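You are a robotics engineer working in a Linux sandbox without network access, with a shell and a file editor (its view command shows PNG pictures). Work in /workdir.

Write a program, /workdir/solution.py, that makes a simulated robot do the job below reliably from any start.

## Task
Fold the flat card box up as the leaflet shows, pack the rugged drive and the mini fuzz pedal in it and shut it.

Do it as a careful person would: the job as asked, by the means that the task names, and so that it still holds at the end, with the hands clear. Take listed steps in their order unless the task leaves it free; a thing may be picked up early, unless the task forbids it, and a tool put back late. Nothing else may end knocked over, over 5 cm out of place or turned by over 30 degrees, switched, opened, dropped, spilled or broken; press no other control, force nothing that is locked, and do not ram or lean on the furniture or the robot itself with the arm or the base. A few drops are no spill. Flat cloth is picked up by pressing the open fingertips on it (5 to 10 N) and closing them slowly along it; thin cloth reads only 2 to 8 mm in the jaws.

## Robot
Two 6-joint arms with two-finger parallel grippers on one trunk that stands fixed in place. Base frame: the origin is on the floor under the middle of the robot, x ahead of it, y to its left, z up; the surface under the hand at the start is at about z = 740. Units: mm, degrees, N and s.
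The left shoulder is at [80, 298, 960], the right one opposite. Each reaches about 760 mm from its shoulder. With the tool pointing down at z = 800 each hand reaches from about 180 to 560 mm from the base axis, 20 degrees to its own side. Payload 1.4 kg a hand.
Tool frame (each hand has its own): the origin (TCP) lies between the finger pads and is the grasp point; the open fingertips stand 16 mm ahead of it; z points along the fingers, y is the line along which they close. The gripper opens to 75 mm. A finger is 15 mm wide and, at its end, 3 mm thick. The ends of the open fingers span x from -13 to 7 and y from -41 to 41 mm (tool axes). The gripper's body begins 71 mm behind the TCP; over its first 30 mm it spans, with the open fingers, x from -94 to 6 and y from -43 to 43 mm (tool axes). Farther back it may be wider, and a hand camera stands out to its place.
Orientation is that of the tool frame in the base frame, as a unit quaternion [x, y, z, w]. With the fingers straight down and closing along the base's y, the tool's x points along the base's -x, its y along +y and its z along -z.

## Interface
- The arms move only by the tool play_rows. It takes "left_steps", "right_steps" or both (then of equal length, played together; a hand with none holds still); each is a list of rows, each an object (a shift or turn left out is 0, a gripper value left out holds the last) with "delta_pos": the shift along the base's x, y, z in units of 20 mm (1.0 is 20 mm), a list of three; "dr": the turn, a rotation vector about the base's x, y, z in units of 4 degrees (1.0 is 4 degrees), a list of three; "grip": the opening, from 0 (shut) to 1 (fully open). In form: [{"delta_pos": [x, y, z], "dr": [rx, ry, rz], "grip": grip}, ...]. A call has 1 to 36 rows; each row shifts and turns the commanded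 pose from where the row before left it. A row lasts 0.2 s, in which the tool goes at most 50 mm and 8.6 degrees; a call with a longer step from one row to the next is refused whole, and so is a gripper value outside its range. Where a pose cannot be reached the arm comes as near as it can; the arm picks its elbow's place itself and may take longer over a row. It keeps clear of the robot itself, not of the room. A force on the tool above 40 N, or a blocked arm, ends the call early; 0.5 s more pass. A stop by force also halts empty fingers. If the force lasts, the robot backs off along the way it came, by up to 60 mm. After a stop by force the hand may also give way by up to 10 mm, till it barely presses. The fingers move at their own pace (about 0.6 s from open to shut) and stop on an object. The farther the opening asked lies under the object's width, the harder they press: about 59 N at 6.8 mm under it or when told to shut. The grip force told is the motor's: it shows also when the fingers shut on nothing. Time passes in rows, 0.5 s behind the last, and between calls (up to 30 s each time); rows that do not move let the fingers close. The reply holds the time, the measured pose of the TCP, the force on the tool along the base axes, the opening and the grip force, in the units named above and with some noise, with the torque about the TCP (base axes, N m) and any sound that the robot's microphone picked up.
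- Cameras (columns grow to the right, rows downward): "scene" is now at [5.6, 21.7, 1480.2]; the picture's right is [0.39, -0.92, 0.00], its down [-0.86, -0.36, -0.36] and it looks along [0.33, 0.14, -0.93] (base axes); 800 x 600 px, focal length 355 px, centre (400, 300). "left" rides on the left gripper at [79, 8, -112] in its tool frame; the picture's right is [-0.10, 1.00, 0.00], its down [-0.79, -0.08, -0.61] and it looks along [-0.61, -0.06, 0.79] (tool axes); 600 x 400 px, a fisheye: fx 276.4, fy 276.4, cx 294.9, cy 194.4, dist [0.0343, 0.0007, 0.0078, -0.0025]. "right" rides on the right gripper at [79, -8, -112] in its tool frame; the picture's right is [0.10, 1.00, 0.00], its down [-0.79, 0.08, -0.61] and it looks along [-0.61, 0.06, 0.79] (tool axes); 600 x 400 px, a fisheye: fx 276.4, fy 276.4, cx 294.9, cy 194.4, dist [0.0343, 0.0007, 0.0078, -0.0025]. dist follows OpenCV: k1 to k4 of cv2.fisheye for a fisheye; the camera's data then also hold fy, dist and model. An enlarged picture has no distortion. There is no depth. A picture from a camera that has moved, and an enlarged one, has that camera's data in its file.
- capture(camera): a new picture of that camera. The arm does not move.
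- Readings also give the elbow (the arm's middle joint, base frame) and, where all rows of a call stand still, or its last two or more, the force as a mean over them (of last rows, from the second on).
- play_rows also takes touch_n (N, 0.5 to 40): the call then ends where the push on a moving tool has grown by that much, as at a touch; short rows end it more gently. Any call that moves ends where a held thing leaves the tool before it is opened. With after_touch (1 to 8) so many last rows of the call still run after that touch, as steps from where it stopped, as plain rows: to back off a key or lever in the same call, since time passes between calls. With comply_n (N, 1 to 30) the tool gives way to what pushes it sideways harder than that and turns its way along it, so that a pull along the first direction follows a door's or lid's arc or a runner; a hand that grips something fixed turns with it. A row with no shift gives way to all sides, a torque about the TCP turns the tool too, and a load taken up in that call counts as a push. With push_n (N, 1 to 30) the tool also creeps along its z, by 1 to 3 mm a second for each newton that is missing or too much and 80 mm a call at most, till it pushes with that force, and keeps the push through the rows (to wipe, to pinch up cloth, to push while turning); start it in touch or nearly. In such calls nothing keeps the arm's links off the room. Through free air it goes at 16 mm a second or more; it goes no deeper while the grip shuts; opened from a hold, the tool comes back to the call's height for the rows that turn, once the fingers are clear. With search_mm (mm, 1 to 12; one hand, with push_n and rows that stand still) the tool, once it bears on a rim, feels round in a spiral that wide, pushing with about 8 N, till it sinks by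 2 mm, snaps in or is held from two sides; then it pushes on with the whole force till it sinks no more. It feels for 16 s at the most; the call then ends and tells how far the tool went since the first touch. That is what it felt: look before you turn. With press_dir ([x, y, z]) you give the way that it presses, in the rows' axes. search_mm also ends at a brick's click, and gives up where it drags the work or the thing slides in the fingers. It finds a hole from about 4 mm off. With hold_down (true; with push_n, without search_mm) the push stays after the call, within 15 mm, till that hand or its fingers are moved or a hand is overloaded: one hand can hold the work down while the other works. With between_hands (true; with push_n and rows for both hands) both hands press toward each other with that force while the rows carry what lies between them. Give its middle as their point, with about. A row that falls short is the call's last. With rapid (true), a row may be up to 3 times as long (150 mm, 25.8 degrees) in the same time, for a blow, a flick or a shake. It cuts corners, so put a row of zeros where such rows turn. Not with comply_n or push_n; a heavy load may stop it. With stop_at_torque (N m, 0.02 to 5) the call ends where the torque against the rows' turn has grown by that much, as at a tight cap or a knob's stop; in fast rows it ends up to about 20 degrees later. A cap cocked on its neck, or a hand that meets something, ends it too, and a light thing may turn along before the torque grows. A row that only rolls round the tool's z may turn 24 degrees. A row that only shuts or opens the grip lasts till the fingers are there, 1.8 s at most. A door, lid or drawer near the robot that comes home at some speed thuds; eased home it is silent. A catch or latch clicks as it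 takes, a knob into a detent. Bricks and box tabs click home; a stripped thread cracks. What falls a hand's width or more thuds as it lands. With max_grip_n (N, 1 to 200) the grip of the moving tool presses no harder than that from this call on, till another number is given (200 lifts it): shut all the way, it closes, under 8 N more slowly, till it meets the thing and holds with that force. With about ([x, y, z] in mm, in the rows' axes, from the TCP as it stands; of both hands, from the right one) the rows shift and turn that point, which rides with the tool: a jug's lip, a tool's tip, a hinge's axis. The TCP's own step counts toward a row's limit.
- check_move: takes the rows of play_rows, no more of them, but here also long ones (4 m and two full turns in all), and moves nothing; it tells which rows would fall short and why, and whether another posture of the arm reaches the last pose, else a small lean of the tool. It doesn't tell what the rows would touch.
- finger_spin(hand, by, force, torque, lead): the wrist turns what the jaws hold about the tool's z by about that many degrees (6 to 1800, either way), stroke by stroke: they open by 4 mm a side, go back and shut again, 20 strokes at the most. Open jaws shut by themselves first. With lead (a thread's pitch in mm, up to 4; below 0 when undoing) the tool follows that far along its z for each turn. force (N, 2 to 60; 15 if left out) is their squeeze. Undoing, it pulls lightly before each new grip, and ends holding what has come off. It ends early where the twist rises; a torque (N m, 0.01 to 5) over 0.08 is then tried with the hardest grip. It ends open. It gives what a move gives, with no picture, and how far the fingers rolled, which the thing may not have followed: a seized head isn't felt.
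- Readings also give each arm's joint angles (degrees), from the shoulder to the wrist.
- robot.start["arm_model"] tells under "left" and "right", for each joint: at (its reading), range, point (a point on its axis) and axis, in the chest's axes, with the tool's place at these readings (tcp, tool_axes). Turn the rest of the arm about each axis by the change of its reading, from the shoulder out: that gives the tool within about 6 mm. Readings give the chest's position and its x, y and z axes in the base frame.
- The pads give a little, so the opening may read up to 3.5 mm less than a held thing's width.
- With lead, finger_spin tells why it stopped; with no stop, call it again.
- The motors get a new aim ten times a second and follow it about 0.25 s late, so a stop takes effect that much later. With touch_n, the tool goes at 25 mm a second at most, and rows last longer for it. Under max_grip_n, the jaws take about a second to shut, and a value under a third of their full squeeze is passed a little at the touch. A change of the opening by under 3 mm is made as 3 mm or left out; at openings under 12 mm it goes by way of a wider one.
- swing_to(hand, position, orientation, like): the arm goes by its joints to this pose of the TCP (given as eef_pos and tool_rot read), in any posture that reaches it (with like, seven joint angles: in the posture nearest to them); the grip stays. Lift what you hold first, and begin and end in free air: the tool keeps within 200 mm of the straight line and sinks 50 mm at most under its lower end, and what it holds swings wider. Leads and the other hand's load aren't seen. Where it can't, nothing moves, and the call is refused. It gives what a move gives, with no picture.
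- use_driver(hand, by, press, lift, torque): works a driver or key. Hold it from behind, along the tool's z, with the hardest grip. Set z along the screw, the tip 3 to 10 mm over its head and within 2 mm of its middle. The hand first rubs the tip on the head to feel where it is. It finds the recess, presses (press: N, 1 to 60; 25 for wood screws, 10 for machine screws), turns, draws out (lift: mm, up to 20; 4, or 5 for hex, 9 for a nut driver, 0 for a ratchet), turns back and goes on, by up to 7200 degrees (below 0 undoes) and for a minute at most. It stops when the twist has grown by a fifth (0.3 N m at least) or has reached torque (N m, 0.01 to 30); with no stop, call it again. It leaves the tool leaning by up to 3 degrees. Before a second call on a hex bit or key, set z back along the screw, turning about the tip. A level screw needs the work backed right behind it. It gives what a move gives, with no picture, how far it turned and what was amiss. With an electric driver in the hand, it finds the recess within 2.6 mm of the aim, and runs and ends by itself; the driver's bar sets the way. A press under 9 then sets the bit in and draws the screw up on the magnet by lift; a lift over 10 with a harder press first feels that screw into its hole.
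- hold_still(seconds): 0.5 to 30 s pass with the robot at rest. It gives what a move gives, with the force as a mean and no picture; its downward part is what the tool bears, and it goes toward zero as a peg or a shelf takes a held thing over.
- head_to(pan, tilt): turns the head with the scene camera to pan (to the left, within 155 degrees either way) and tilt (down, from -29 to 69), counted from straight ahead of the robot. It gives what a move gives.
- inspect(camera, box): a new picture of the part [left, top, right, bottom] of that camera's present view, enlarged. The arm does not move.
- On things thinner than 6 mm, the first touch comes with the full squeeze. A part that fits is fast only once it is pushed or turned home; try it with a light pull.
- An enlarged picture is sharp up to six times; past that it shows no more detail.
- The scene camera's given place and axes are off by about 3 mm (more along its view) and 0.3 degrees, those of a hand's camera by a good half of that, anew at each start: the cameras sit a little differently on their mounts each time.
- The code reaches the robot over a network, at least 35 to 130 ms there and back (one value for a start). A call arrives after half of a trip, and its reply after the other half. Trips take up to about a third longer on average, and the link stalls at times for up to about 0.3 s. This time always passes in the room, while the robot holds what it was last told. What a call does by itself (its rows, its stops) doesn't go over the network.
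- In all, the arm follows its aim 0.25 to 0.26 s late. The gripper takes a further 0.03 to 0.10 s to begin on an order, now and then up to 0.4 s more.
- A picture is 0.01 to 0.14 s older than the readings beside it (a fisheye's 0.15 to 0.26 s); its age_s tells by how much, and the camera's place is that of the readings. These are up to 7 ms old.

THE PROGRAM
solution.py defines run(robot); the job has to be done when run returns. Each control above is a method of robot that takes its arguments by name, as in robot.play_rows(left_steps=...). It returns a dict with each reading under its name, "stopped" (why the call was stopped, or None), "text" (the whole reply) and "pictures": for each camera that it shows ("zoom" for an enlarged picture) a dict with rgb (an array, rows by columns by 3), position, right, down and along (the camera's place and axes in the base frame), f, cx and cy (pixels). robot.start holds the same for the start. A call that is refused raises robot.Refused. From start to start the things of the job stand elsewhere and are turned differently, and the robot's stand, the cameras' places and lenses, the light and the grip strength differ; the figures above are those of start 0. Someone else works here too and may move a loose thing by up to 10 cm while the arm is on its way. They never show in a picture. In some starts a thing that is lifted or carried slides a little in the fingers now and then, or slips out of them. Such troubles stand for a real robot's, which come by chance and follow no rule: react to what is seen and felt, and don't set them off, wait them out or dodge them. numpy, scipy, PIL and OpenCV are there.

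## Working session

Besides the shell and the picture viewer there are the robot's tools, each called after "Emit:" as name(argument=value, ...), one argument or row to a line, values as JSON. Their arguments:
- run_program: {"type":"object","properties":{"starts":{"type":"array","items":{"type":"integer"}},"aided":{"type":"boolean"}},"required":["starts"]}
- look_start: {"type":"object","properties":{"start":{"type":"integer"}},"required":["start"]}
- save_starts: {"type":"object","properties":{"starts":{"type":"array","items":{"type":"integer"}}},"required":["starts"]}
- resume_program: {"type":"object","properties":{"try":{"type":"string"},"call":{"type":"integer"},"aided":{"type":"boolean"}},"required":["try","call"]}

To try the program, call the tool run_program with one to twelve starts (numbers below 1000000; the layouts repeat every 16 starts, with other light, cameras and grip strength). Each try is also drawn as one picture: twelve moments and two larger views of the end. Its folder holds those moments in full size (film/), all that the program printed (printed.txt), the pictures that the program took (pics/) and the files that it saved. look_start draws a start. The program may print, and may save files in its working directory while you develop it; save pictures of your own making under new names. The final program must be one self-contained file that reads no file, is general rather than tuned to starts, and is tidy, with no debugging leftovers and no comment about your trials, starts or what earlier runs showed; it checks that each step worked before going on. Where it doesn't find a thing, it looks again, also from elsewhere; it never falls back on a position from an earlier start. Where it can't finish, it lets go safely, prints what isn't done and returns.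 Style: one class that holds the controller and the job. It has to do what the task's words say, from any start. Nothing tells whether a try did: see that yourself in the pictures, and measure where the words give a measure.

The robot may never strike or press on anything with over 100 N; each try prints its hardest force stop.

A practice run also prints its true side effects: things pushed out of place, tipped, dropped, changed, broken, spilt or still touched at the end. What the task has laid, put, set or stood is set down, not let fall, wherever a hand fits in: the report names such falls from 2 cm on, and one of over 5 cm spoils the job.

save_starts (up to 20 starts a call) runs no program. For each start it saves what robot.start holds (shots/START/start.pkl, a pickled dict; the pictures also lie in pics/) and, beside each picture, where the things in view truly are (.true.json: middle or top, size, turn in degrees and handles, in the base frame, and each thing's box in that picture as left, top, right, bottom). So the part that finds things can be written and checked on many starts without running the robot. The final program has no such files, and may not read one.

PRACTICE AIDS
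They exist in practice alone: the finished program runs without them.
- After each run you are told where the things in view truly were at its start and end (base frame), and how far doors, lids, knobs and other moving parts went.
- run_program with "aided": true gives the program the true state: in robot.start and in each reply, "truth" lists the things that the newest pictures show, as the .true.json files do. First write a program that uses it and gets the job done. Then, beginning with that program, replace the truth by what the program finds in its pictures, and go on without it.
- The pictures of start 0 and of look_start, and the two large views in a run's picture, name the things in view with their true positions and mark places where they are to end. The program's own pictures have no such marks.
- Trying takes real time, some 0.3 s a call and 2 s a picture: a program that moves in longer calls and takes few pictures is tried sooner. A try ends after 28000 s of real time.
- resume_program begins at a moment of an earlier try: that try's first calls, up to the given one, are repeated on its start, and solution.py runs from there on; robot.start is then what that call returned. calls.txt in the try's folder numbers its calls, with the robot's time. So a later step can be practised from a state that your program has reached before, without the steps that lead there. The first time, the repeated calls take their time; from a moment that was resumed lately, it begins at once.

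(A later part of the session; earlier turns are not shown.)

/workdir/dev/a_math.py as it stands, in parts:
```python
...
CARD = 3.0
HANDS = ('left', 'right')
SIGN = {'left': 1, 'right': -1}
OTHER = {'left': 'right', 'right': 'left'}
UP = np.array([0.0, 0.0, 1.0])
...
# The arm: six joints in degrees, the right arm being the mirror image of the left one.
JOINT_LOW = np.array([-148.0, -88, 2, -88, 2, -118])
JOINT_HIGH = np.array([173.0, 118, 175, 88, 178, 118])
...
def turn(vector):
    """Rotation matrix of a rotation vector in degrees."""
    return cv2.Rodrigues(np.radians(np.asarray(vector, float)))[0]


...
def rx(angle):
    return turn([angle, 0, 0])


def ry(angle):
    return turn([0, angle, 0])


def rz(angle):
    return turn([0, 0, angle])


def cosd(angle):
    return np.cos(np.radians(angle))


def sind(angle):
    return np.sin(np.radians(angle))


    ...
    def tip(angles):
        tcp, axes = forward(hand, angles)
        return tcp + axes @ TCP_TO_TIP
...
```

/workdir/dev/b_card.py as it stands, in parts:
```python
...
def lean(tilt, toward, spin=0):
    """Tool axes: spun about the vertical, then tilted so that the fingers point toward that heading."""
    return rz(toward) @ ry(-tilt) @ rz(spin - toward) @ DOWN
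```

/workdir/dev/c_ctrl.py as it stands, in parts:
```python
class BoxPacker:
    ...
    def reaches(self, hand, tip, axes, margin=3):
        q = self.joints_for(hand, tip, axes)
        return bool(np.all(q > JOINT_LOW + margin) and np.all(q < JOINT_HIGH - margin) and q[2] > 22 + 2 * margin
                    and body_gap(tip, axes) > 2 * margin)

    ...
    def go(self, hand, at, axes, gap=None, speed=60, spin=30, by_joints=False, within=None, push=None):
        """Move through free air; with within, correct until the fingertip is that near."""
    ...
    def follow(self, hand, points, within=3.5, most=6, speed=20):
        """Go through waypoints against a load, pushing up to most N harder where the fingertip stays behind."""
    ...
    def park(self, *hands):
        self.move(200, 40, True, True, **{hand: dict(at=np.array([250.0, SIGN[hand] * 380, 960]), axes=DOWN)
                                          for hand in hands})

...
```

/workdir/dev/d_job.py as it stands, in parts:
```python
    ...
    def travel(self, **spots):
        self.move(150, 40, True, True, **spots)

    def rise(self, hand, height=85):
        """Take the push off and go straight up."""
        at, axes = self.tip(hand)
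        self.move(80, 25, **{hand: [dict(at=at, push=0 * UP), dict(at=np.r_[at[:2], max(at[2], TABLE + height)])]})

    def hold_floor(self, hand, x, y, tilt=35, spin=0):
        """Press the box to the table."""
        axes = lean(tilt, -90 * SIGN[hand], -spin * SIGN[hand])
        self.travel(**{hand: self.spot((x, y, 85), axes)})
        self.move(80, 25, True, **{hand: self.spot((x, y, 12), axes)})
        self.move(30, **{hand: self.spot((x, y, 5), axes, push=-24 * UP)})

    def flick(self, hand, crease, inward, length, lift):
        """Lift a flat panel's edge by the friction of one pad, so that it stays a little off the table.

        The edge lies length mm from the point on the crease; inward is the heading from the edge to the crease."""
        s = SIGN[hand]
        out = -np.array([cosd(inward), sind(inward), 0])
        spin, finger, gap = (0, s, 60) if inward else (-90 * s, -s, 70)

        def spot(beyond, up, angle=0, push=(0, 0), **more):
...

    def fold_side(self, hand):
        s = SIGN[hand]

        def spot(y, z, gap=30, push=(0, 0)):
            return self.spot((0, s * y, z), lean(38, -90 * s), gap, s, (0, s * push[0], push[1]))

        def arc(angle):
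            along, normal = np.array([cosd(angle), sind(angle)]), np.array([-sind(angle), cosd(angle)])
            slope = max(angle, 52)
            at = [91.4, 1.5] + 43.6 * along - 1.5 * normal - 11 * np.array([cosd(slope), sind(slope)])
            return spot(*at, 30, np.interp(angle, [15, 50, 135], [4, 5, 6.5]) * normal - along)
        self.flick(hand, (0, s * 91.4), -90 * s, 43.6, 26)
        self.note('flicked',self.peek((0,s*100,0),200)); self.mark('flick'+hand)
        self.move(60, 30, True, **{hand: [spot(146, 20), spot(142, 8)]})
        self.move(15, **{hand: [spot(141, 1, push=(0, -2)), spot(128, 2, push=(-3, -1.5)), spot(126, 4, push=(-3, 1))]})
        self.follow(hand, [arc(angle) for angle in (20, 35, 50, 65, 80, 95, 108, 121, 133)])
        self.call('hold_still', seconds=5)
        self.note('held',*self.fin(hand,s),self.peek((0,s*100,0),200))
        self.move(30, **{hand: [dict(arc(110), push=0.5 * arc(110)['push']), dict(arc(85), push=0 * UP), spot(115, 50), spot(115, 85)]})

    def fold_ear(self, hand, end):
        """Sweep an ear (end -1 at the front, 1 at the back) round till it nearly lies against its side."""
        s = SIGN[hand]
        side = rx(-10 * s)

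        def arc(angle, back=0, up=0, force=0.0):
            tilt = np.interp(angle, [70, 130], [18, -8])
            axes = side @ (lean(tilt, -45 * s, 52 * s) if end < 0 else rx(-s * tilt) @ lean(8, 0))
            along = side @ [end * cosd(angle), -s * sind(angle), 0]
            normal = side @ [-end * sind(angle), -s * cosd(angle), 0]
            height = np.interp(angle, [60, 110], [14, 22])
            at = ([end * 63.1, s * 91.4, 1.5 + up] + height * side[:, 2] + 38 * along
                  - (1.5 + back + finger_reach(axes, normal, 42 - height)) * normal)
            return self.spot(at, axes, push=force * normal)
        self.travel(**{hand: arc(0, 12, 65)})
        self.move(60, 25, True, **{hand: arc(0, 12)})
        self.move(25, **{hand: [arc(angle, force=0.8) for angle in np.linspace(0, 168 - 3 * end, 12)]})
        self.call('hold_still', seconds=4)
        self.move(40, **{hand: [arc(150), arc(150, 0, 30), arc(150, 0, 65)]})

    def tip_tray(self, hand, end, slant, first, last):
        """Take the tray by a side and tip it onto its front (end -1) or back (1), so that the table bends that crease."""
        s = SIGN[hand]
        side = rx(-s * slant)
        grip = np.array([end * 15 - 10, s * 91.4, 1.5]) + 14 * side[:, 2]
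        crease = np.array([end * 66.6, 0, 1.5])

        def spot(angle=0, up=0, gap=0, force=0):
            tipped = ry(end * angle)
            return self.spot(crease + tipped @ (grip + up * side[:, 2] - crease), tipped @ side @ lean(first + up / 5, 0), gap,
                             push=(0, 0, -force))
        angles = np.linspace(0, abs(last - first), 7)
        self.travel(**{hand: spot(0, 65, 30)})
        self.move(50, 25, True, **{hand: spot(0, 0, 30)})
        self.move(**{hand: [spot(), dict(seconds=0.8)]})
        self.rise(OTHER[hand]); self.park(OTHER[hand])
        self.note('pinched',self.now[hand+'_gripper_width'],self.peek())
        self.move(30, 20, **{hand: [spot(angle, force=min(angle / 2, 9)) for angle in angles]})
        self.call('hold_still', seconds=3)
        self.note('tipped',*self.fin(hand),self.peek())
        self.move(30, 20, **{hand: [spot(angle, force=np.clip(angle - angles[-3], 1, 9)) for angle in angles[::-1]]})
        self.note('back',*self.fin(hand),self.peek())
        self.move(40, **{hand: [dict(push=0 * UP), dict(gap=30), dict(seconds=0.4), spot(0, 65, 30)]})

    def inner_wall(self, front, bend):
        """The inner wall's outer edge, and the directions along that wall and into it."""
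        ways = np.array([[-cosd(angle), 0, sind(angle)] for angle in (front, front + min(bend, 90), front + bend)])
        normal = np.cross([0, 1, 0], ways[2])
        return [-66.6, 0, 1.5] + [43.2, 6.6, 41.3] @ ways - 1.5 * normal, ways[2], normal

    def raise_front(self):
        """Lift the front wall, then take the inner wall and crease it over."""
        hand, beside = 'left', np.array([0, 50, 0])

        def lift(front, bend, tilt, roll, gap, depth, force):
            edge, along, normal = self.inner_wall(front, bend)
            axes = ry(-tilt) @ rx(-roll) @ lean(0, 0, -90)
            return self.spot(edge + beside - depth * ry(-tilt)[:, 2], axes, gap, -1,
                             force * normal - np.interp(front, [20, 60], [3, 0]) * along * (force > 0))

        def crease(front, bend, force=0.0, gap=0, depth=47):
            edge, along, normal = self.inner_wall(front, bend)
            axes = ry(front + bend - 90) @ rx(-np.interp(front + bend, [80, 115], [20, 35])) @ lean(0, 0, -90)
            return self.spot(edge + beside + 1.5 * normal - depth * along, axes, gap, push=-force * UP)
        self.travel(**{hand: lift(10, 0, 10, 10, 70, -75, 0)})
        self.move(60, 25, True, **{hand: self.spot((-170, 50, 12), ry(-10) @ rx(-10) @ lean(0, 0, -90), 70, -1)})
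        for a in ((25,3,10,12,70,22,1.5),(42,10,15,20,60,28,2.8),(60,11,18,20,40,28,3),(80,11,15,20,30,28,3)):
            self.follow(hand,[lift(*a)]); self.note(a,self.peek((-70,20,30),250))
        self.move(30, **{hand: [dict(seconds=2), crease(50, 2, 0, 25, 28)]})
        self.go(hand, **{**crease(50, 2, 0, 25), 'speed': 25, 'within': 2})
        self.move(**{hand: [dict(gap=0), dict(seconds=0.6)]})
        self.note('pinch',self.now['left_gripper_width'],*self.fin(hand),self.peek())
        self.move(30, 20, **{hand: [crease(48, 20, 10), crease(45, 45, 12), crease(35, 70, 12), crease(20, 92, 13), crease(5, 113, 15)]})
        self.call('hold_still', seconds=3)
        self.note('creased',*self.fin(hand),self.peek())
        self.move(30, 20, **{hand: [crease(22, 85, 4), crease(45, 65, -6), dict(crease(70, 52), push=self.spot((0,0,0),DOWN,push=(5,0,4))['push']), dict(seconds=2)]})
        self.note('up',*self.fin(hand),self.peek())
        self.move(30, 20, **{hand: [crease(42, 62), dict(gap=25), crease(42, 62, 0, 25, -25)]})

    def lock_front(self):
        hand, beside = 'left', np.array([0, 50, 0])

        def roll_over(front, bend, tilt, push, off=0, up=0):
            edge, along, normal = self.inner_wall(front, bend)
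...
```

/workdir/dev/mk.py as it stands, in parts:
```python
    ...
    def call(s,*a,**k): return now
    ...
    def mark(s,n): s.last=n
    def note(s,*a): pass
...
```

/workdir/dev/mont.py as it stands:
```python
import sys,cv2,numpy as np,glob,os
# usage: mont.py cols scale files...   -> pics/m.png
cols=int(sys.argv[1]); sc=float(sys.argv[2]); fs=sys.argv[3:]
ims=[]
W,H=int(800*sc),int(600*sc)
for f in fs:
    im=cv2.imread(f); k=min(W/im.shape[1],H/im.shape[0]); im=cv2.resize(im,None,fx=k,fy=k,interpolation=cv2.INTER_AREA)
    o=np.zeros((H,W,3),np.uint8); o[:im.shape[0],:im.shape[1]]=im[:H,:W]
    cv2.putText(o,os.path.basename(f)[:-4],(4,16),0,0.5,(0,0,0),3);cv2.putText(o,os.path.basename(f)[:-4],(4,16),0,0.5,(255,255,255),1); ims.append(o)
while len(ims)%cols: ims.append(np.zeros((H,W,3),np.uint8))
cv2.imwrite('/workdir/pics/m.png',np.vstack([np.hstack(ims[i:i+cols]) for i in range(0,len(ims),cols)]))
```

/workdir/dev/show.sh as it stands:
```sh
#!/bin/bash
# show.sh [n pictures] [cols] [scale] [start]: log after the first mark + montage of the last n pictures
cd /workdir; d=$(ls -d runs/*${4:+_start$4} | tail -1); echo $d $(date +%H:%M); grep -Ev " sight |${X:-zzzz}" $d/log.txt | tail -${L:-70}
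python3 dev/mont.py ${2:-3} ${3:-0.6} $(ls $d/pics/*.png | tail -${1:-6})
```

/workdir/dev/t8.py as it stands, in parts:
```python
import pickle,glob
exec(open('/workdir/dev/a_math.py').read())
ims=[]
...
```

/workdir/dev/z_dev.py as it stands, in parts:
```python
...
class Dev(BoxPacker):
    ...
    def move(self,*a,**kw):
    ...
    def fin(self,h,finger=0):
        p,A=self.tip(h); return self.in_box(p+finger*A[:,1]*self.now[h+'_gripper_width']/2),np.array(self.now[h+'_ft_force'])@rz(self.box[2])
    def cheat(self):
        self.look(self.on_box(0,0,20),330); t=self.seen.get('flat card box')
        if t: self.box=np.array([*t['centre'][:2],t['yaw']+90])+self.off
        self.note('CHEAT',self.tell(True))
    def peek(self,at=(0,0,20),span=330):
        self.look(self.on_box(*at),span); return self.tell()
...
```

```bash
cd /workdir; python3 - <<'EOF'
p='/workdir/dev/d_job.py'; s=open(p).read()
s=s.replace("-90 * s, 43.6, 26)","-90 * s, 43.6, 23)").replace("def fold_side(self, hand):","def fold_side(self, hand, most=150):")
s=s.replace("(20, 35, 50, 65, 80, 95, 108, 121, 133)])","(20, 35, 50, 65, 80, 95, 108, 121, 133, 142, most)])").replace("[15, 50, 135], [4, 5, 6.5]","[15, 50, 135, 150], [4, 5, 6.5, 9]")
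s=s.replace("[dict(arc(110), push=0.5 * arc(110)['push']), dict(arc(85), push=0 * UP)","[arc(135), dict(arc(115), push=0.5 * arc(115)['push']), dict(arc(90), push=0 * UP)")
open(p,'w').write(s)
EOF
cat > dev/e10.py <<'EOF'
def experiment(d):
    global VERBOSE
    VERBOSE=False
    for h in HANDS:
        s=SIGN[h]; o=OTHER[h]
        d.hold_floor(o,0,-20*s)
        d.fold_side(h,150 if s>0 else 156)
        d.cheat()
        if s>0: d.rise(o); d.park(o)
    d.mark('sides')
EOF
python3 dev/mk.py dev/e10.py 033 placed
```

```text
resume call 73
```

Emit:
resume_program(
  try="033_start13",
  call=73,
  aided=true,
)

```text
start 13: the program ran to its end; ended at 215 s after 58 calls; force stops 0; side effects: post box is still touched; picture: runs/047_start13/film.png
truly, at the start (base frame, mm): flat card box middle [332.0, 72.0, 741.0], turned -71.0 degrees; rugged drive middle [481.0, -154.0, 749.0], turned -56.0 degrees; flat card box inside top [333.0, 72.0, 743.0], turned -71.0 degrees; mini fuzz pedal middle [343.0, -172.0, 756.0], turned 107.0 degrees; flat card box left side middle [296.0, 179.0, 741.0], turned to 0.0 degrees (shut 90.0, open 0.0); flat card box back wall middle [415.0, 100.0, 741.0], turned to -0.0 degrees (shut 90.0, open 0.0); flat card box front wall middle [248.0, 43.0, 741.0], turned to -0.0 degrees (shut 90.0, open 0.0); flat card box left back ear middle [379.0, 207.0, 741.0], turned to 0.0 degrees (shut 90.0, open 0.0); flat card box left front ear middle [210.0, 150.0, 741.0], turned to -0.0 degrees (shut 90.0, open 0.0); flat card box wall top middle [225.0, 35.0, 741.0], turned to -0.0 degrees (shut 90.0, open 0.0); flat card box inner wall middle [202.0, 27.0, 741.0], turned to -0.0 degrees (shut 90.0, open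 0.0); flat card box right side middle [368.0, -36.0, 741.0], turned to 0.0 degrees (shut 90.0, open 0.0); flat card box lid middle [494.0, 126.0, 741.0], turned to -0.0 degrees (shut 90.0, open 0.0); flat card box right back ear middle [451.0, -7.0, 741.0], turned to 0.0 degrees (shut 90.0, open 0.0); flat card box right front ear middle [283.0, -64.0, 741.0], turned to 0.0 degrees (shut 90.0, open 0.0); flat card box left lid wing middle [464.0, 225.0, 741.0], turned to 0.0 degrees (shut 90.0, open 0.0)
truly, at the end (base frame, mm): flat card box middle [377.0, 78.0, 741.0], turned -86.0 degrees; rugged drive middle [481.0, -154.0, 749.0], turned -56.0 degrees; flat card box inside top [379.0, 79.0, 743.0], turned -86.0 degrees; mini fuzz pedal middle [343.0, -172.0, 756.0], turned 107.0 degrees; flat card box left side middle [370.0, 172.0, 763.0], turned to 83.9 degrees (shut 90.0, open 0.0); flat card box right side middle [385.0, -34.0, 742.0], turned to 1.8 degrees (shut 90.0, open 0.0); flat card box front wall middle [289.0, 72.0, 742.0], turned to 0.0 degrees (shut 90.0, open 0.0); flat card box back wall middle [465.0, 85.0, 741.0], turned to 0.1 degrees (shut 90.0, open 0.0); flat card box left front ear middle [280.0, 169.0, 763.0], turned to -6.9 degrees (shut 90.0, open 0.0); flat card box wall top middle [264.0, 70.0, 742.0], turned to -0.0 degrees (shut 90.0, open 0.0); flat card box left back ear middle [457.0, 181.0, 762.0], turned to -6.9 degrees (shut 90.0, open 0.0); flat card box right back ear middle [472.0, -28.0, 742.0], turned to 0.3 degrees (shut 90.0, open 0.0); flat card box right front ear middle [295.0, -41.0, 742.0], turned to 0.1 degrees (shut 90.0, open 0.0); flat card box inner wall middle [240.0, 68.0, 742.0], turned to -0.0 degrees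 (shut 90.0, open 0.0); flat card box lid middle [548.0, 91.0, 742.0], turned to -0.1 degrees (shut 90.0, open 0.0); flat card box right lid wing middle [558.0, -12.0, 742.0], turned to 0.0 degrees (shut 90.0, open 0.0)
truly, parts that move: flat card box left side turns from 90 (shut) to 0 (open) degrees: 0 at the start, 0 to 143 on the way, 83.9 at the end; flat card box back wall turns from 90 (shut) to 0 (open) degrees: -0 at the start, -0 to 0.1 on the way, 0.1 at the end; flat card box front wall turns from 90 (shut) to 0 (open) degrees: -0 at the start, -0 to -0 on the way, 0 at the end; flat card box left back ear turns from 90 (shut) to 0 (open) degrees: 0 at the start, -19.5 to 0.2 on the way, -6.9 at the end; flat card box left front ear turns from 90 (shut) to 0 (open) degrees: -0 at the start, -19.5 to 0.2 on the way, -6.9 at the end; flat card box wall top turns from 90 (shut) to 0 (open) degrees: -0 at the start, -0 to -0 on the way, -0 at the end; flat card box inner wall turns from 90 (shut) to 0 (open) degrees: -0 at the start, -0 to -0 on the way, -0 at the end; flat card box right side turns from 90 (shut) to 0 (open) degrees: 0 at the start, 0 to 17.4 on the way, 1.8 at the end
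EXC
```

```bash
cd /workdir && L=70 dev/show.sh 6 3 0.5 | sed 's/left hand out of reach, approached as far as the arm can//'
```

```text
runs/047_start13 06:06
85   slipped 17.9
96 lifted ls=26 box=[377, 79, 741],4,t0
98 flicked ls=8 box=[377, 78, 741],4,t0
98 === MARK flickleft t 159.1 F [7.7, -4.2, -3.3] [-0.4, -0.3, 23.5]
101    follow 0 lack 1.9 [ 2.8 -0.8  0.5] push 4.3
102    follow 0 lack 2.6 [ 2.4 -0.9  0.9] push 5.1
103    follow 0 lack 0.9 [ 1.8  0.6 -0.6] push 6.0
104    follow 0 lack -1.0 [ 1.2  2.8 -1.1] push 6.4
105    follow 0 lack -3.1 [ 1.7  5.2 -0.6] push 6.5
106    follow 0 lack -2.3 [1.7 4.3 0.2] push 6.1
107    follow 0 lack -1.1 [1.8 2.9 0.5] push 5.9
108    follow 0 lack -1.3 [2.1 2.8 1.1] push 5.9
109    follow 0 lack -1.4 [1.8 2.7 1.3] push 5.8
110    follow 0 lack 1.3 [ 1.9  0.6 -0.3] push 6.8
112    follow 1 lack 2.4 [ 2.  -0.4 -0.6] push 9.1
114 held [-2.1 63.4 18.8] [ 1.2  4.4 11.6] lb=-20 lf=-20 ls=143
116 CHEAT lb=-7 lf=-7 ls=84 box=[377, 78, 741],4,t0
131   slipped 23.0
131 EXC [('experiment', 848), ('fold_side', 650), ('flick', 631), ('rise', 598), ('move', 808), ('move', 326)] RuntimeError('the right hand does not reach [387.  43. 753.] [nan nan nan nan nan nan]')
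131 === MARK end t 214.6 F [0.7, 0.5, 23.2] [-11.2, -12.6, 1.5]
```

```bash
cd /workdir && cat > dev/e10.py <<'EOF'
def pry(d,hand,x=0,inside=22,grip=14,press=26,first=3,last=-14,fwd=0):
    s=SIGN[hand]; y=91.4-inside; span=135-y
    def spot(z,tilt,gap,push=0,**k): return d.spot((x,s*y,z),rx(-s*tilt)@lean(fwd,0),gap,-s,(0,0,-push),**k)
    d.travel(**{hand:spot(40,first,span+7)})
    d.go(hand,**spot(9,first,span+7),speed=30,within=2)
    d.move(20,**{hand:[spot(3,first,span+7,press),dict(seconds=.4)]})
    d.move(20,options=dict(max_grip_n=grip),**{hand:[dict(spot(3,first,span,press),gap=span-8),dict(seconds=1)]})
    d.note('closed',d.now[hand+'_gripper_width'],*d.fin(hand,s),d.peek())
    d.move(20,10,**{hand:[dict(spot(3,last,span-2,press),gap=span-12)]})
    d.note('rolled',d.now[hand+'_gripper_width'],*d.fin(hand,s),d.peek())
    d.call('hold_still',seconds=1.5)
    d.note('held',d.now[hand+'_gripper_width'],d.peek())
    d.move(40,options=dict(max_grip_n=200),**{hand:[dict(gap=75),dict(push=0*UP),spot(50,0,75)]})
    d.cheat()
def experiment(d):
    global VERBOSE
    VERBOSE=False
    pry(d,'left'); d.park('left'); pry(d,'right',fwd=0,last=-12)
EOF
python3 dev/mk.py dev/e10.py 033 placed
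```

```text
resume call 73
```

Emit:
resume_program(
  try="033_start13",
  call=73,
  aided=true,
)

```text
start 13: the program ran to its end; ended at 153 s after 18 calls; force stops 1, the hardest at 40 N; side effects: post box is still touched; post box right side is still touched; picture: runs/048_start13/film.png
truly, at the start (base frame, mm): flat card box middle [332.0, 72.0, 741.0], turned -71.0 degrees; rugged drive middle [481.0, -154.0, 749.0], turned -56.0 degrees; flat card box inside top [333.0, 72.0, 743.0], turned -71.0 degrees; mini fuzz pedal middle [343.0, -172.0, 756.0], turned 107.0 degrees; flat card box left side middle [296.0, 179.0, 741.0], turned to 0.0 degrees (shut 90.0, open 0.0); flat card box back wall middle [415.0, 100.0, 741.0], turned to -0.0 degrees (shut 90.0, open 0.0); flat card box front wall middle [248.0, 43.0, 741.0], turned to -0.0 degrees (shut 90.0, open 0.0); flat card box left back ear middle [379.0, 207.0, 741.0], turned to 0.0 degrees (shut 90.0, open 0.0); flat card box left front ear middle [210.0, 150.0, 741.0], turned to -0.0 degrees (shut 90.0, open 0.0); flat card box wall top middle [225.0, 35.0, 741.0], turned to -0.0 degrees (shut 90.0, open 0.0); flat card box inner wall middle [202.0, 27.0, 741.0], turned to -0.0 degrees (shut 90.0, open 0.0); flat card box right side middle [368.0, -36.0, 741.0], turned to 0.0 degrees (shut 90.0, open 0.0); flat card box lid middle [494.0, 126.0, 741.0], turned to -0.0 degrees (shut 90.0, open 0.0); flat card box right back ear middle [451.0, -7.0, 741.0], turned to 0.0 degrees (shut 90.0, open 0.0); flat card box right front ear middle [283.0, -64.0, 741.0], turned to 0.0 degrees (shut 90.0, open 0.0); flat card box left lid wing middle [464.0, 225.0, 741.0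], turned to 0.0 degrees (shut 90.0, open 0.0)
truly, at the end (base frame, mm): flat card box middle [376.0, 81.0, 741.0], turned -86.0 degrees; rugged drive middle [481.0, -154.0, 749.0], turned -56.0 degrees; flat card box inside top [377.0, 81.0, 743.0], turned -86.0 degrees; mini fuzz pedal middle [343.0, -172.0, 756.0], turned 107.0 degrees; flat card box right side middle [384.0, -32.0, 742.0], turned to 0.2 degrees (shut 90.0, open 0.0); flat card box right front ear middle [293.0, -38.0, 742.0], turned to 0.1 degrees (shut 90.0, open 0.0); flat card box right back ear middle [471.0, -26.0, 742.0], turned to 0.3 degrees (shut 90.0, open 0.0); flat card box front wall middle [288.0, 75.0, 742.0], turned to 0.0 degrees (shut 90.0, open 0.0); flat card box back wall middle [464.0, 87.0, 742.0], turned to 0.0 degrees (shut 90.0, open 0.0); flat card box wall top middle [263.0, 73.0, 742.0], turned to -0.0 degrees (shut 90.0, open 0.0); flat card box inner wall middle [239.0, 71.0, 742.0], turned to -0.0 degrees (shut 90.0, open 0.0); flat card box right lid wing middle [556.0, -10.0, 742.0], turned to 0.0 degrees (shut 90.0, open 0.0); flat card box lid middle [547.0, 93.0, 742.0], turned to -0.0 degrees (shut 90.0, open 0.0); flat card box left side middle [368.0, 194.0, 744.0], turned to 7.3 degrees (shut 90.0, open 0.0); flat card box left front ear middle [278.0, 187.0, 744.0], turned to 0.2 degrees (shut 90.0, open 0.0); flat card box left back ear middle [455.0, 199.0, 744.0], turned to 0.4 degrees (shut 90.0, open 0.0)
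truly, parts that move: flat card box left side turns from 90 (shut) to 0 (open) degrees: 0 at the start, 0 to 24 on the way, 7.3 at the end; flat card box back wall turns from 90 (shut) to 0 (open) degrees: -0 at the start, -0 to 0.1 on the way, 0 at the end; flat card box front wall turns from 90 (shut) to 0 (open) degrees: -0 at the start, -0 to -0 on the way, 0 at the end; flat card box left back ear turns from 90 (shut) to 0 (open) degrees: 0 at the start, 0 to 0.4 on the way, 0.4 at the end; flat card box left front ear turns from 90 (shut) to 0 (open) degrees: -0 at the start, -0 to 0.2 on the way, 0.2 at the end; flat card box wall top turns from 90 (shut) to 0 (open) degrees: -0 at the start, -0 to -0 on the way, -0 at the end; flat card box inner wall turns from 90 (shut) to 0 (open) degrees: -0 at the start, -0 to -0 on the way, -0 at the end; flat card box right side turns from 90 (shut) to 0 (open) degrees: 0 at the start, 0 to 0.2 on the way, 0.2 at the end
EXC
```

```bash
cd /workdir && L=70 dev/show.sh 6 3 0.5 | sed 's/left hand out of reach, approached as far as the arm can//'
```

```text
runs/048_start13 06:08
79 closed 66.0 [  1.4 140.3  -5. ] [-0.9  3.6 24.6] box=[376, 84, 741],4,t0
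81 rolled 64.0 [  1.1 133.9  12.1] [-2.8  7.7 26.8] ls=24
83 held 64.0 
85 CHEAT ls=7 box=[376, 84, 741],4,t0
91 STOPPED stopped in row 4 (right hand): the force on the tool passed its limit at 40 N (the readings are from after the stop); the commanded pose is now the measured one
91 EXC [('experiment', 859), ('pry', 848), ('move', 808), ('move', 331), ('play', 780), ('play', 376), ('call', 800)] RuntimeError('stop')
91 === MARK end t 152.7 F [0.2, 0.1, 0.4] [0.0, -1.1, 2.0]
```

```bash
cd /workdir; python3 - <<'EOF'
p='/workdir/dev/e10.py'; s=open(p).read()
s=s.replace("pry(d,'left'); d.park('left'); pry(d,'right',fwd=0,last=-12)","pry(d,'right',fwd=10,last=-18,press=18); d.park('right'); pry(d,'left',fwd=20,last=-25,press=18,grip=10)")
open(p,'w').write(s)
EOF
python3 dev/mk.py dev/e10.py 033 placed
```

```text
resume call 73
```

Emit:
resume_program(
  try="033_start13",
  call=73,
  aided=true,
)

```text
start 13: the program ran to its end; ended at 139 s after 11 calls; force stops 0; side effects: post box is still touched; picture: runs/049_start13/film.png
truly, at the start (base frame, mm): flat card box middle [332.0, 72.0, 741.0], turned -71.0 degrees; rugged drive middle [481.0, -154.0, 749.0], turned -56.0 degrees; flat card box inside top [333.0, 72.0, 743.0], turned -71.0 degrees; mini fuzz pedal middle [343.0, -172.0, 756.0], turned 107.0 degrees; flat card box left side middle [296.0, 179.0, 741.0], turned to 0.0 degrees (shut 90.0, open 0.0); flat card box back wall middle [415.0, 100.0, 741.0], turned to -0.0 degrees (shut 90.0, open 0.0); flat card box front wall middle [248.0, 43.0, 741.0], turned to -0.0 degrees (shut 90.0, open 0.0); flat card box left back ear middle [379.0, 207.0, 741.0], turned to 0.0 degrees (shut 90.0, open 0.0); flat card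 box left front ear middle [210.0, 150.0, 741.0], turned to -0.0 degrees (shut 90.0, open 0.0); flat card box wall top middle [225.0, 35.0, 741.0], turned to -0.0 degrees (shut 90.0, open 0.0); flat card box inner wall middle [202.0, 27.0, 741.0], turned to -0.0 degrees (shut 90.0, open 0.0); flat card box right side middle [368.0, -36.0, 741.0], turned to 0.0 degrees (shut 90.0, open 0.0); flat card box lid middle [494.0, 126.0, 741.0], turned to -0.0 degrees (shut 90.0, open 0.0); flat card box right back ear middle [451.0, -7.0, 741.0], turned to 0.0 degrees (shut 90.0, open 0.0); flat card box right front ear middle [283.0, -64.0, 741.0], turned to 0.0 degrees (shut 90.0, open 0.0); flat card box left lid wing middle [464.0, 225.0, 741.0], turned to 0.0 degrees (shut 90.0, open 0.0)
truly, at the end (base frame, mm): flat card box middle [377.0, 80.0, 741.0], turned -86.0 degrees; rugged drive middle [481.0, -154.0, 749.0], turned -56.0 degrees; flat card box inside top [378.0, 81.0, 743.0], turned -86.0 degrees; mini fuzz pedal middle [343.0, -172.0, 756.0], turned 107.0 degrees; flat card box right side middle [384.0, -32.0, 746.0], turned to 10.7 degrees (shut 90.0, open 0.0); flat card box right front ear middle [294.0, -38.0, 746.0], turned to 0.1 degrees (shut 90.0, open 0.0); flat card box right back ear middle [471.0, -26.0, 746.0], turned to 0.3 degrees (shut 90.0, open 0.0); flat card box front wall middle [288.0, 75.0, 742.0], turned to 0.1 degrees (shut 90.0, open 0.0); flat card box back wall middle [465.0, 86.0, 742.0], turned to 0.0 degrees (shut 90.0, open 0.0); flat card box wall top middle [264.0, 73.0, 742.0], turned to -0.0 degrees (shut 90.0, open 0.0); flat card box inner wall middle [239.0, 71.0, 742.0], turned to -0.0 degrees (shut 90.0, open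 0.0); flat card box right lid wing middle [557.0, -11.0, 742.0], turned to 0.0 degrees (shut 90.0, open 0.0); flat card box lid middle [547.0, 92.0, 742.0], turned to -0.0 degrees (shut 90.0, open 0.0); flat card box left side middle [369.0, 193.0, 742.0], turned to 0.2 degrees (shut 90.0, open 0.0); flat card box left front ear middle [279.0, 187.0, 742.0], turned to 0.2 degrees (shut 90.0, open 0.0); flat card box left back ear middle [457.0, 199.0, 742.0], turned to 0.3 degrees (shut 90.0, open 0.0)
truly, parts that move: flat card box left side turns from 90 (shut) to 0 (open) degrees: 0 at the start, 0 to 0.2 on the way, 0.2 at the end; flat card box back wall turns from 90 (shut) to 0 (open) degrees: -0 at the start, -0 to 0.1 on the way, 0 at the end; flat card box front wall turns from 90 (shut) to 0 (open) degrees: -0 at the start, -0 to 0.1 on the way, 0.1 at the end; flat card box left back ear turns from 90 (shut) to 0 (open) degrees: 0 at the start, 0 to 0.3 on the way, 0.3 at the end; flat card box left front ear turns from 90 (shut) to 0 (open) degrees: -0 at the start, -0 to 0.2 on the way, 0.2 at the end; flat card box wall top turns from 90 (shut) to 0 (open) degrees: -0 at the start, -0 to -0 on the way, -0 at the end; flat card box inner wall turns from 90 (shut) to 0 (open) degrees: -0 at the start, -0 to -0 on the way, -0 at the end; flat card box right side turns from 90 (shut) to 0 (open) degrees: 0 at the start, 0 to 29.4 on the way, 10.7 at the end
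EXC
```

```bash
cd /workdir && L=70 dev/show.sh 6 3 0.5 | sed 's/left hand out of reach, approached as far as the arm can//'
```

```text
runs/049_start13 06:08
79 closed 64.0 [  -6.7 -139.    -3.2] [-2.4 -4.  19.4] box=[377, 77, 741],4,t0
81 rolled 59.7 [  -6.  -131.7   17.3] [-4.1 -7.  19.6] rs=29
83 held 59.7 
84 TEXT ["right hand out of reach, approached as far as the arm can: row 1 (row 1: the arm can't take that pose from this posture; short by 0.0 mm and 4.0 degrees)"]
84 EXC [('experiment', 859), ('pry', 854), ('move', 808), ('move', 331), ('play', 780), ('play', 376), ('call', 800)] RuntimeError('stop')
84 === MARK end t 139.4 F [-1.7, -0.7, -1.2] [-2.8, -4.0, 2.1]
```

```bash
cd /workdir && cp dev/d_job.py dev/old_job1.txt && python3 - <<'EOF'
p='/workdir/dev/a_math.py'; s=open(p).read()
s=s.replace("[-148.0, -88, 2, -88","[-148.0, -88, 19, -88")
open(p,'w').write(s)
p='/workdir/dev/d_job.py'; s=open(p).read()
a=s.index("    def flick("); b=s.index("    def fold_side")
s=s[:a]+'''    def pry(self, hand, edge, inward, spin, roll, span=65):
        """Bend a flat panel a little off the table: one finger presses beyond its crease, the other pad lifts its edge.

        inward is the heading from the point on the edge toward the crease, spin the tool's heading."""
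        across = rz(inward)
        finger = 1 if (lean(0, 0, spin)[:, 1] @ across[:, 0]) > 0 else -1

        def spot(z, tilt, gap, press=0):
            return self.spot([*edge, z] + span * across[:, 0], turn(-tilt * across[:, 1]) @ lean(slant, spin, spin), gap,
                             finger, -press * UP)
        for slant in range(0, 41, 4):
            point = spot(CARD, -roll, span)
            if self.reaches(hand, point['at'], point['axes'], 7):
                break
        self.travel(**{hand: spot(75, 3, span + 8)})
        self.move(60, 25, True, **{hand: spot(25, 3, span + 8)})
        self.go(hand, **spot(10, 3, span + 8), speed=30, within=2)
        self.move(20, **{hand: [spot(CARD, 3, span + 8, 18), dict(seconds=0.4)]})
        self.move(options=dict(max_grip_n=13), **{hand: [dict(spot(CARD, 3, span, 18), gap=span - 8), dict(seconds=1)]})
        self.move(20, 10, **{hand: [dict(spot(CARD, -roll, span - 3, 18), gap=span - 16), dict(seconds=2)]})
        self.note('pried',slant,self.now[hand+'_gripper_width'],self.peek())
        self.move(40, options=dict(max_grip_n=200), **{hand: [dict(gap=75), dict(push=0 * UP), spot(25, 0, 75), spot(75, 0, 75)]})

'''+s[b:]
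a=s.index("        self.flick(hand, (0, s * 91.4)"); b=s.index("        self.move(60, 30, True, **{hand: [spot(146, 20)")
s=s[:a]+"        self.travel(**{hand: spot(146, 75)})\n"+s[b:]
s=s.replace("[15, 50, 135, 150], [4, 5, 6.5, 9]","[15, 50, 135, 150], [4, 5, 6.5, 12]")
s=s.replace("side = rx(-10 * s)","side = rx(-3 * s)").replace("arc(0, 12, 65)","arc(-18, 10, 65)").replace("arc(0, 12)})","arc(-18, 10)})").replace("np.linspace(0, 168 - 3 * end, 12)","np.linspace(-15, 160 + 5 * end, 13)")
s=s[:s.index("    def tip_tray")]+'''    def inner_wall(self, front, bend):
        """The inner wall's outer edge, and the directions along that wall and into it."""
        ways = np.array([[-cosd(angle), 0, sind(angle)] for angle in (front, front + min(bend, 90), front + bend)])
        normal = np.cross([0, 1, 0], ways[2])
        return [-66.6, 50, 1.5] + [43.2, 6.6, 44.3] @ ways - 1.5 * normal, ways[2], normal

    def raise_front(self):
        def lift(front, bend, tilt, gap, depth, force):
            edge, along, normal = self.inner_wall(front, bend)
            axes = ry(-tilt) @ rx(-min(front / 2, 20)) @ lean(0, 0, -90)
            return self.spot(edge - depth * ry(-tilt)[:, 2], axes, gap, -1,
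                             force * normal - np.interp(front, [10, 55], [4.5, 0]) * along)
        self.travel(left=self.spot((-169, 50, 75), lean(8, 0, -90), 70, -1))
        self.move(50, 25, True, left=self.spot((-169, 50, 6), lean(8, 0, -90), 70, -1))
        self.move(15, left=[self.spot((-167, 50, 1), lean(8, 0, -90), 70, -1), lift(0, 14, 10, 70, 11, 0)])
        for a in ((6,17,10,70,13,1.5),(14,20,10,70,15,2.5),(28,20,12,70,18,2.8),(44,20,15,60,20,2.8),(60,20,18,45,22,2.8),(75,20,15,30,22,2.8),(88,20,10,25,22,3)):
            self.follow('left',[lift(*a)]); self.note(a,self.peek((-70,20,30),250))
        self.move(40, left=[dict(seconds=3), lift(70, 18, 15, 30, 22, 1.5), dict(lift(40, 14, 15, 40, 15, 0), push=0 * UP),
                            dict(lift(42, 14, 10, 40, -30, 0), push=0 * UP)])

    def lock_front(self):
        hand='left'

        def roll_over(front, bend, tilt, push, off=0, up=0):
            edge, along, normal = self.inner_wall(front, bend)
            at = edge - 12 * along - off * normal + [-np.interp(front + bend, [90, 130, 200], [6, 3, 0]), 0, up]
            gap = min(52, at[0] + 68) if bend > 100 else np.interp(front, [60, 85], [0, 52])
            return self.spot(at, ry(-tilt) @ rx(-22) @ lean(0, 0, -90), gap, 1, (push[0], 0, push[1]))
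        self.travel(**{hand: roll_over(52, 12, 15, (0, 0), 10, 40)})
        self.move(50, 25, True, **{hand: roll_over(52, 12, 15, (0, 0), 10)})
        for a in ((62,16,18,(1,0)),(78,20,18,(2.5,0)),(91,25,15,(4,-1.5)),(92,42,12,(4.5,-4.5)),(92,60,10,(3.5,-7)),(91,78,10,(2,-8.5)),(90,95,10,(0.5,-10)),(90,110,10,(0,-12)),(90,125,5,(0,-12))):
            self.move(20,**{hand:[roll_over(*a),dict(seconds=.6)]}); self.note(a,self.planned[hand][0]-self.tip(hand)[0],self.peek((-50,0,30),250))
        self.mark('over')
        for a in ((90,140,3,(0,-10)),(90,155,0,(0,-7)),(90,170,0,(0,-6))):
            self.move(10,**{hand:[roll_over(*a),dict(seconds=.6)]}); self.note(a,self.planned[hand][0]-self.tip(hand)[0],self.now[hand+'_gripper_width'],self.peek((-50,0,30),250))
        self.move(10,**{hand:[dict(roll_over(90,180,0,(0,-8)),gap=5),dict(seconds=1)]}); self.note(*self.fin(hand),self.now[hand+'_gripper_width'],self.peek((-50,0,30),250))
        self.mark('squeezed')
        self.move(30,left=[dict(push=0*UP),dict(gap=40),self.spot((-63,50,90),rx(-22)@lean(0,0,-90),40)])
'''
s=s.replace("push=-24 * UP","push=-20 * UP")
open(p,'w').write(s)
EOF
cat > dev/e10.py <<'EOF'
def experiment(d):
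    global VERBOSE
    VERBOSE=False
    for h in HANDS[::-1]:
        d.pry(h,(0,SIGN[h]*135),-90*SIGN[h],0,18); d.park(h)
    d.cheat()
    for h in HANDS:
        s=SIGN[h]; o=OTHER[h]
        d.hold_floor(o,0,-20*s)
        d.fold_side(h)
        d.cheat()
        if s>0: d.rise(o); d.park(o)
    d.mark('sides')
    for end in (-1,1): d.fold_ear('right',end)
    d.rise('left'); d.park('left'); d.hold_floor('right',15,-30,30,55); d.cheat()
    for end in (1,-1): d.fold_ear('left',end)
    d.rise('right'); d.park('right'); d.cheat(); d.mark('ears')
    d.pry('left',(-157.7,10),0,-90,25); d.park('left'); d.cheat(); d.mark('pried')
    d.hold_floor('right',15,-30,30,55)
    d.raise_front(); d.cheat(); d.mark('raised')
    d.lock_front(); d.park('left'); d.cheat()
EOF
python3 dev/mk.py dev/e10.py 033 placed
```

```text
resume call 73
DRY clear [(-19, 8, 7), (31, 3, 2)] ('fold_ear', 665)
DRY clear [(-12, 8, 7), (31, 3, 2)] ('fold_ear', 667)
```

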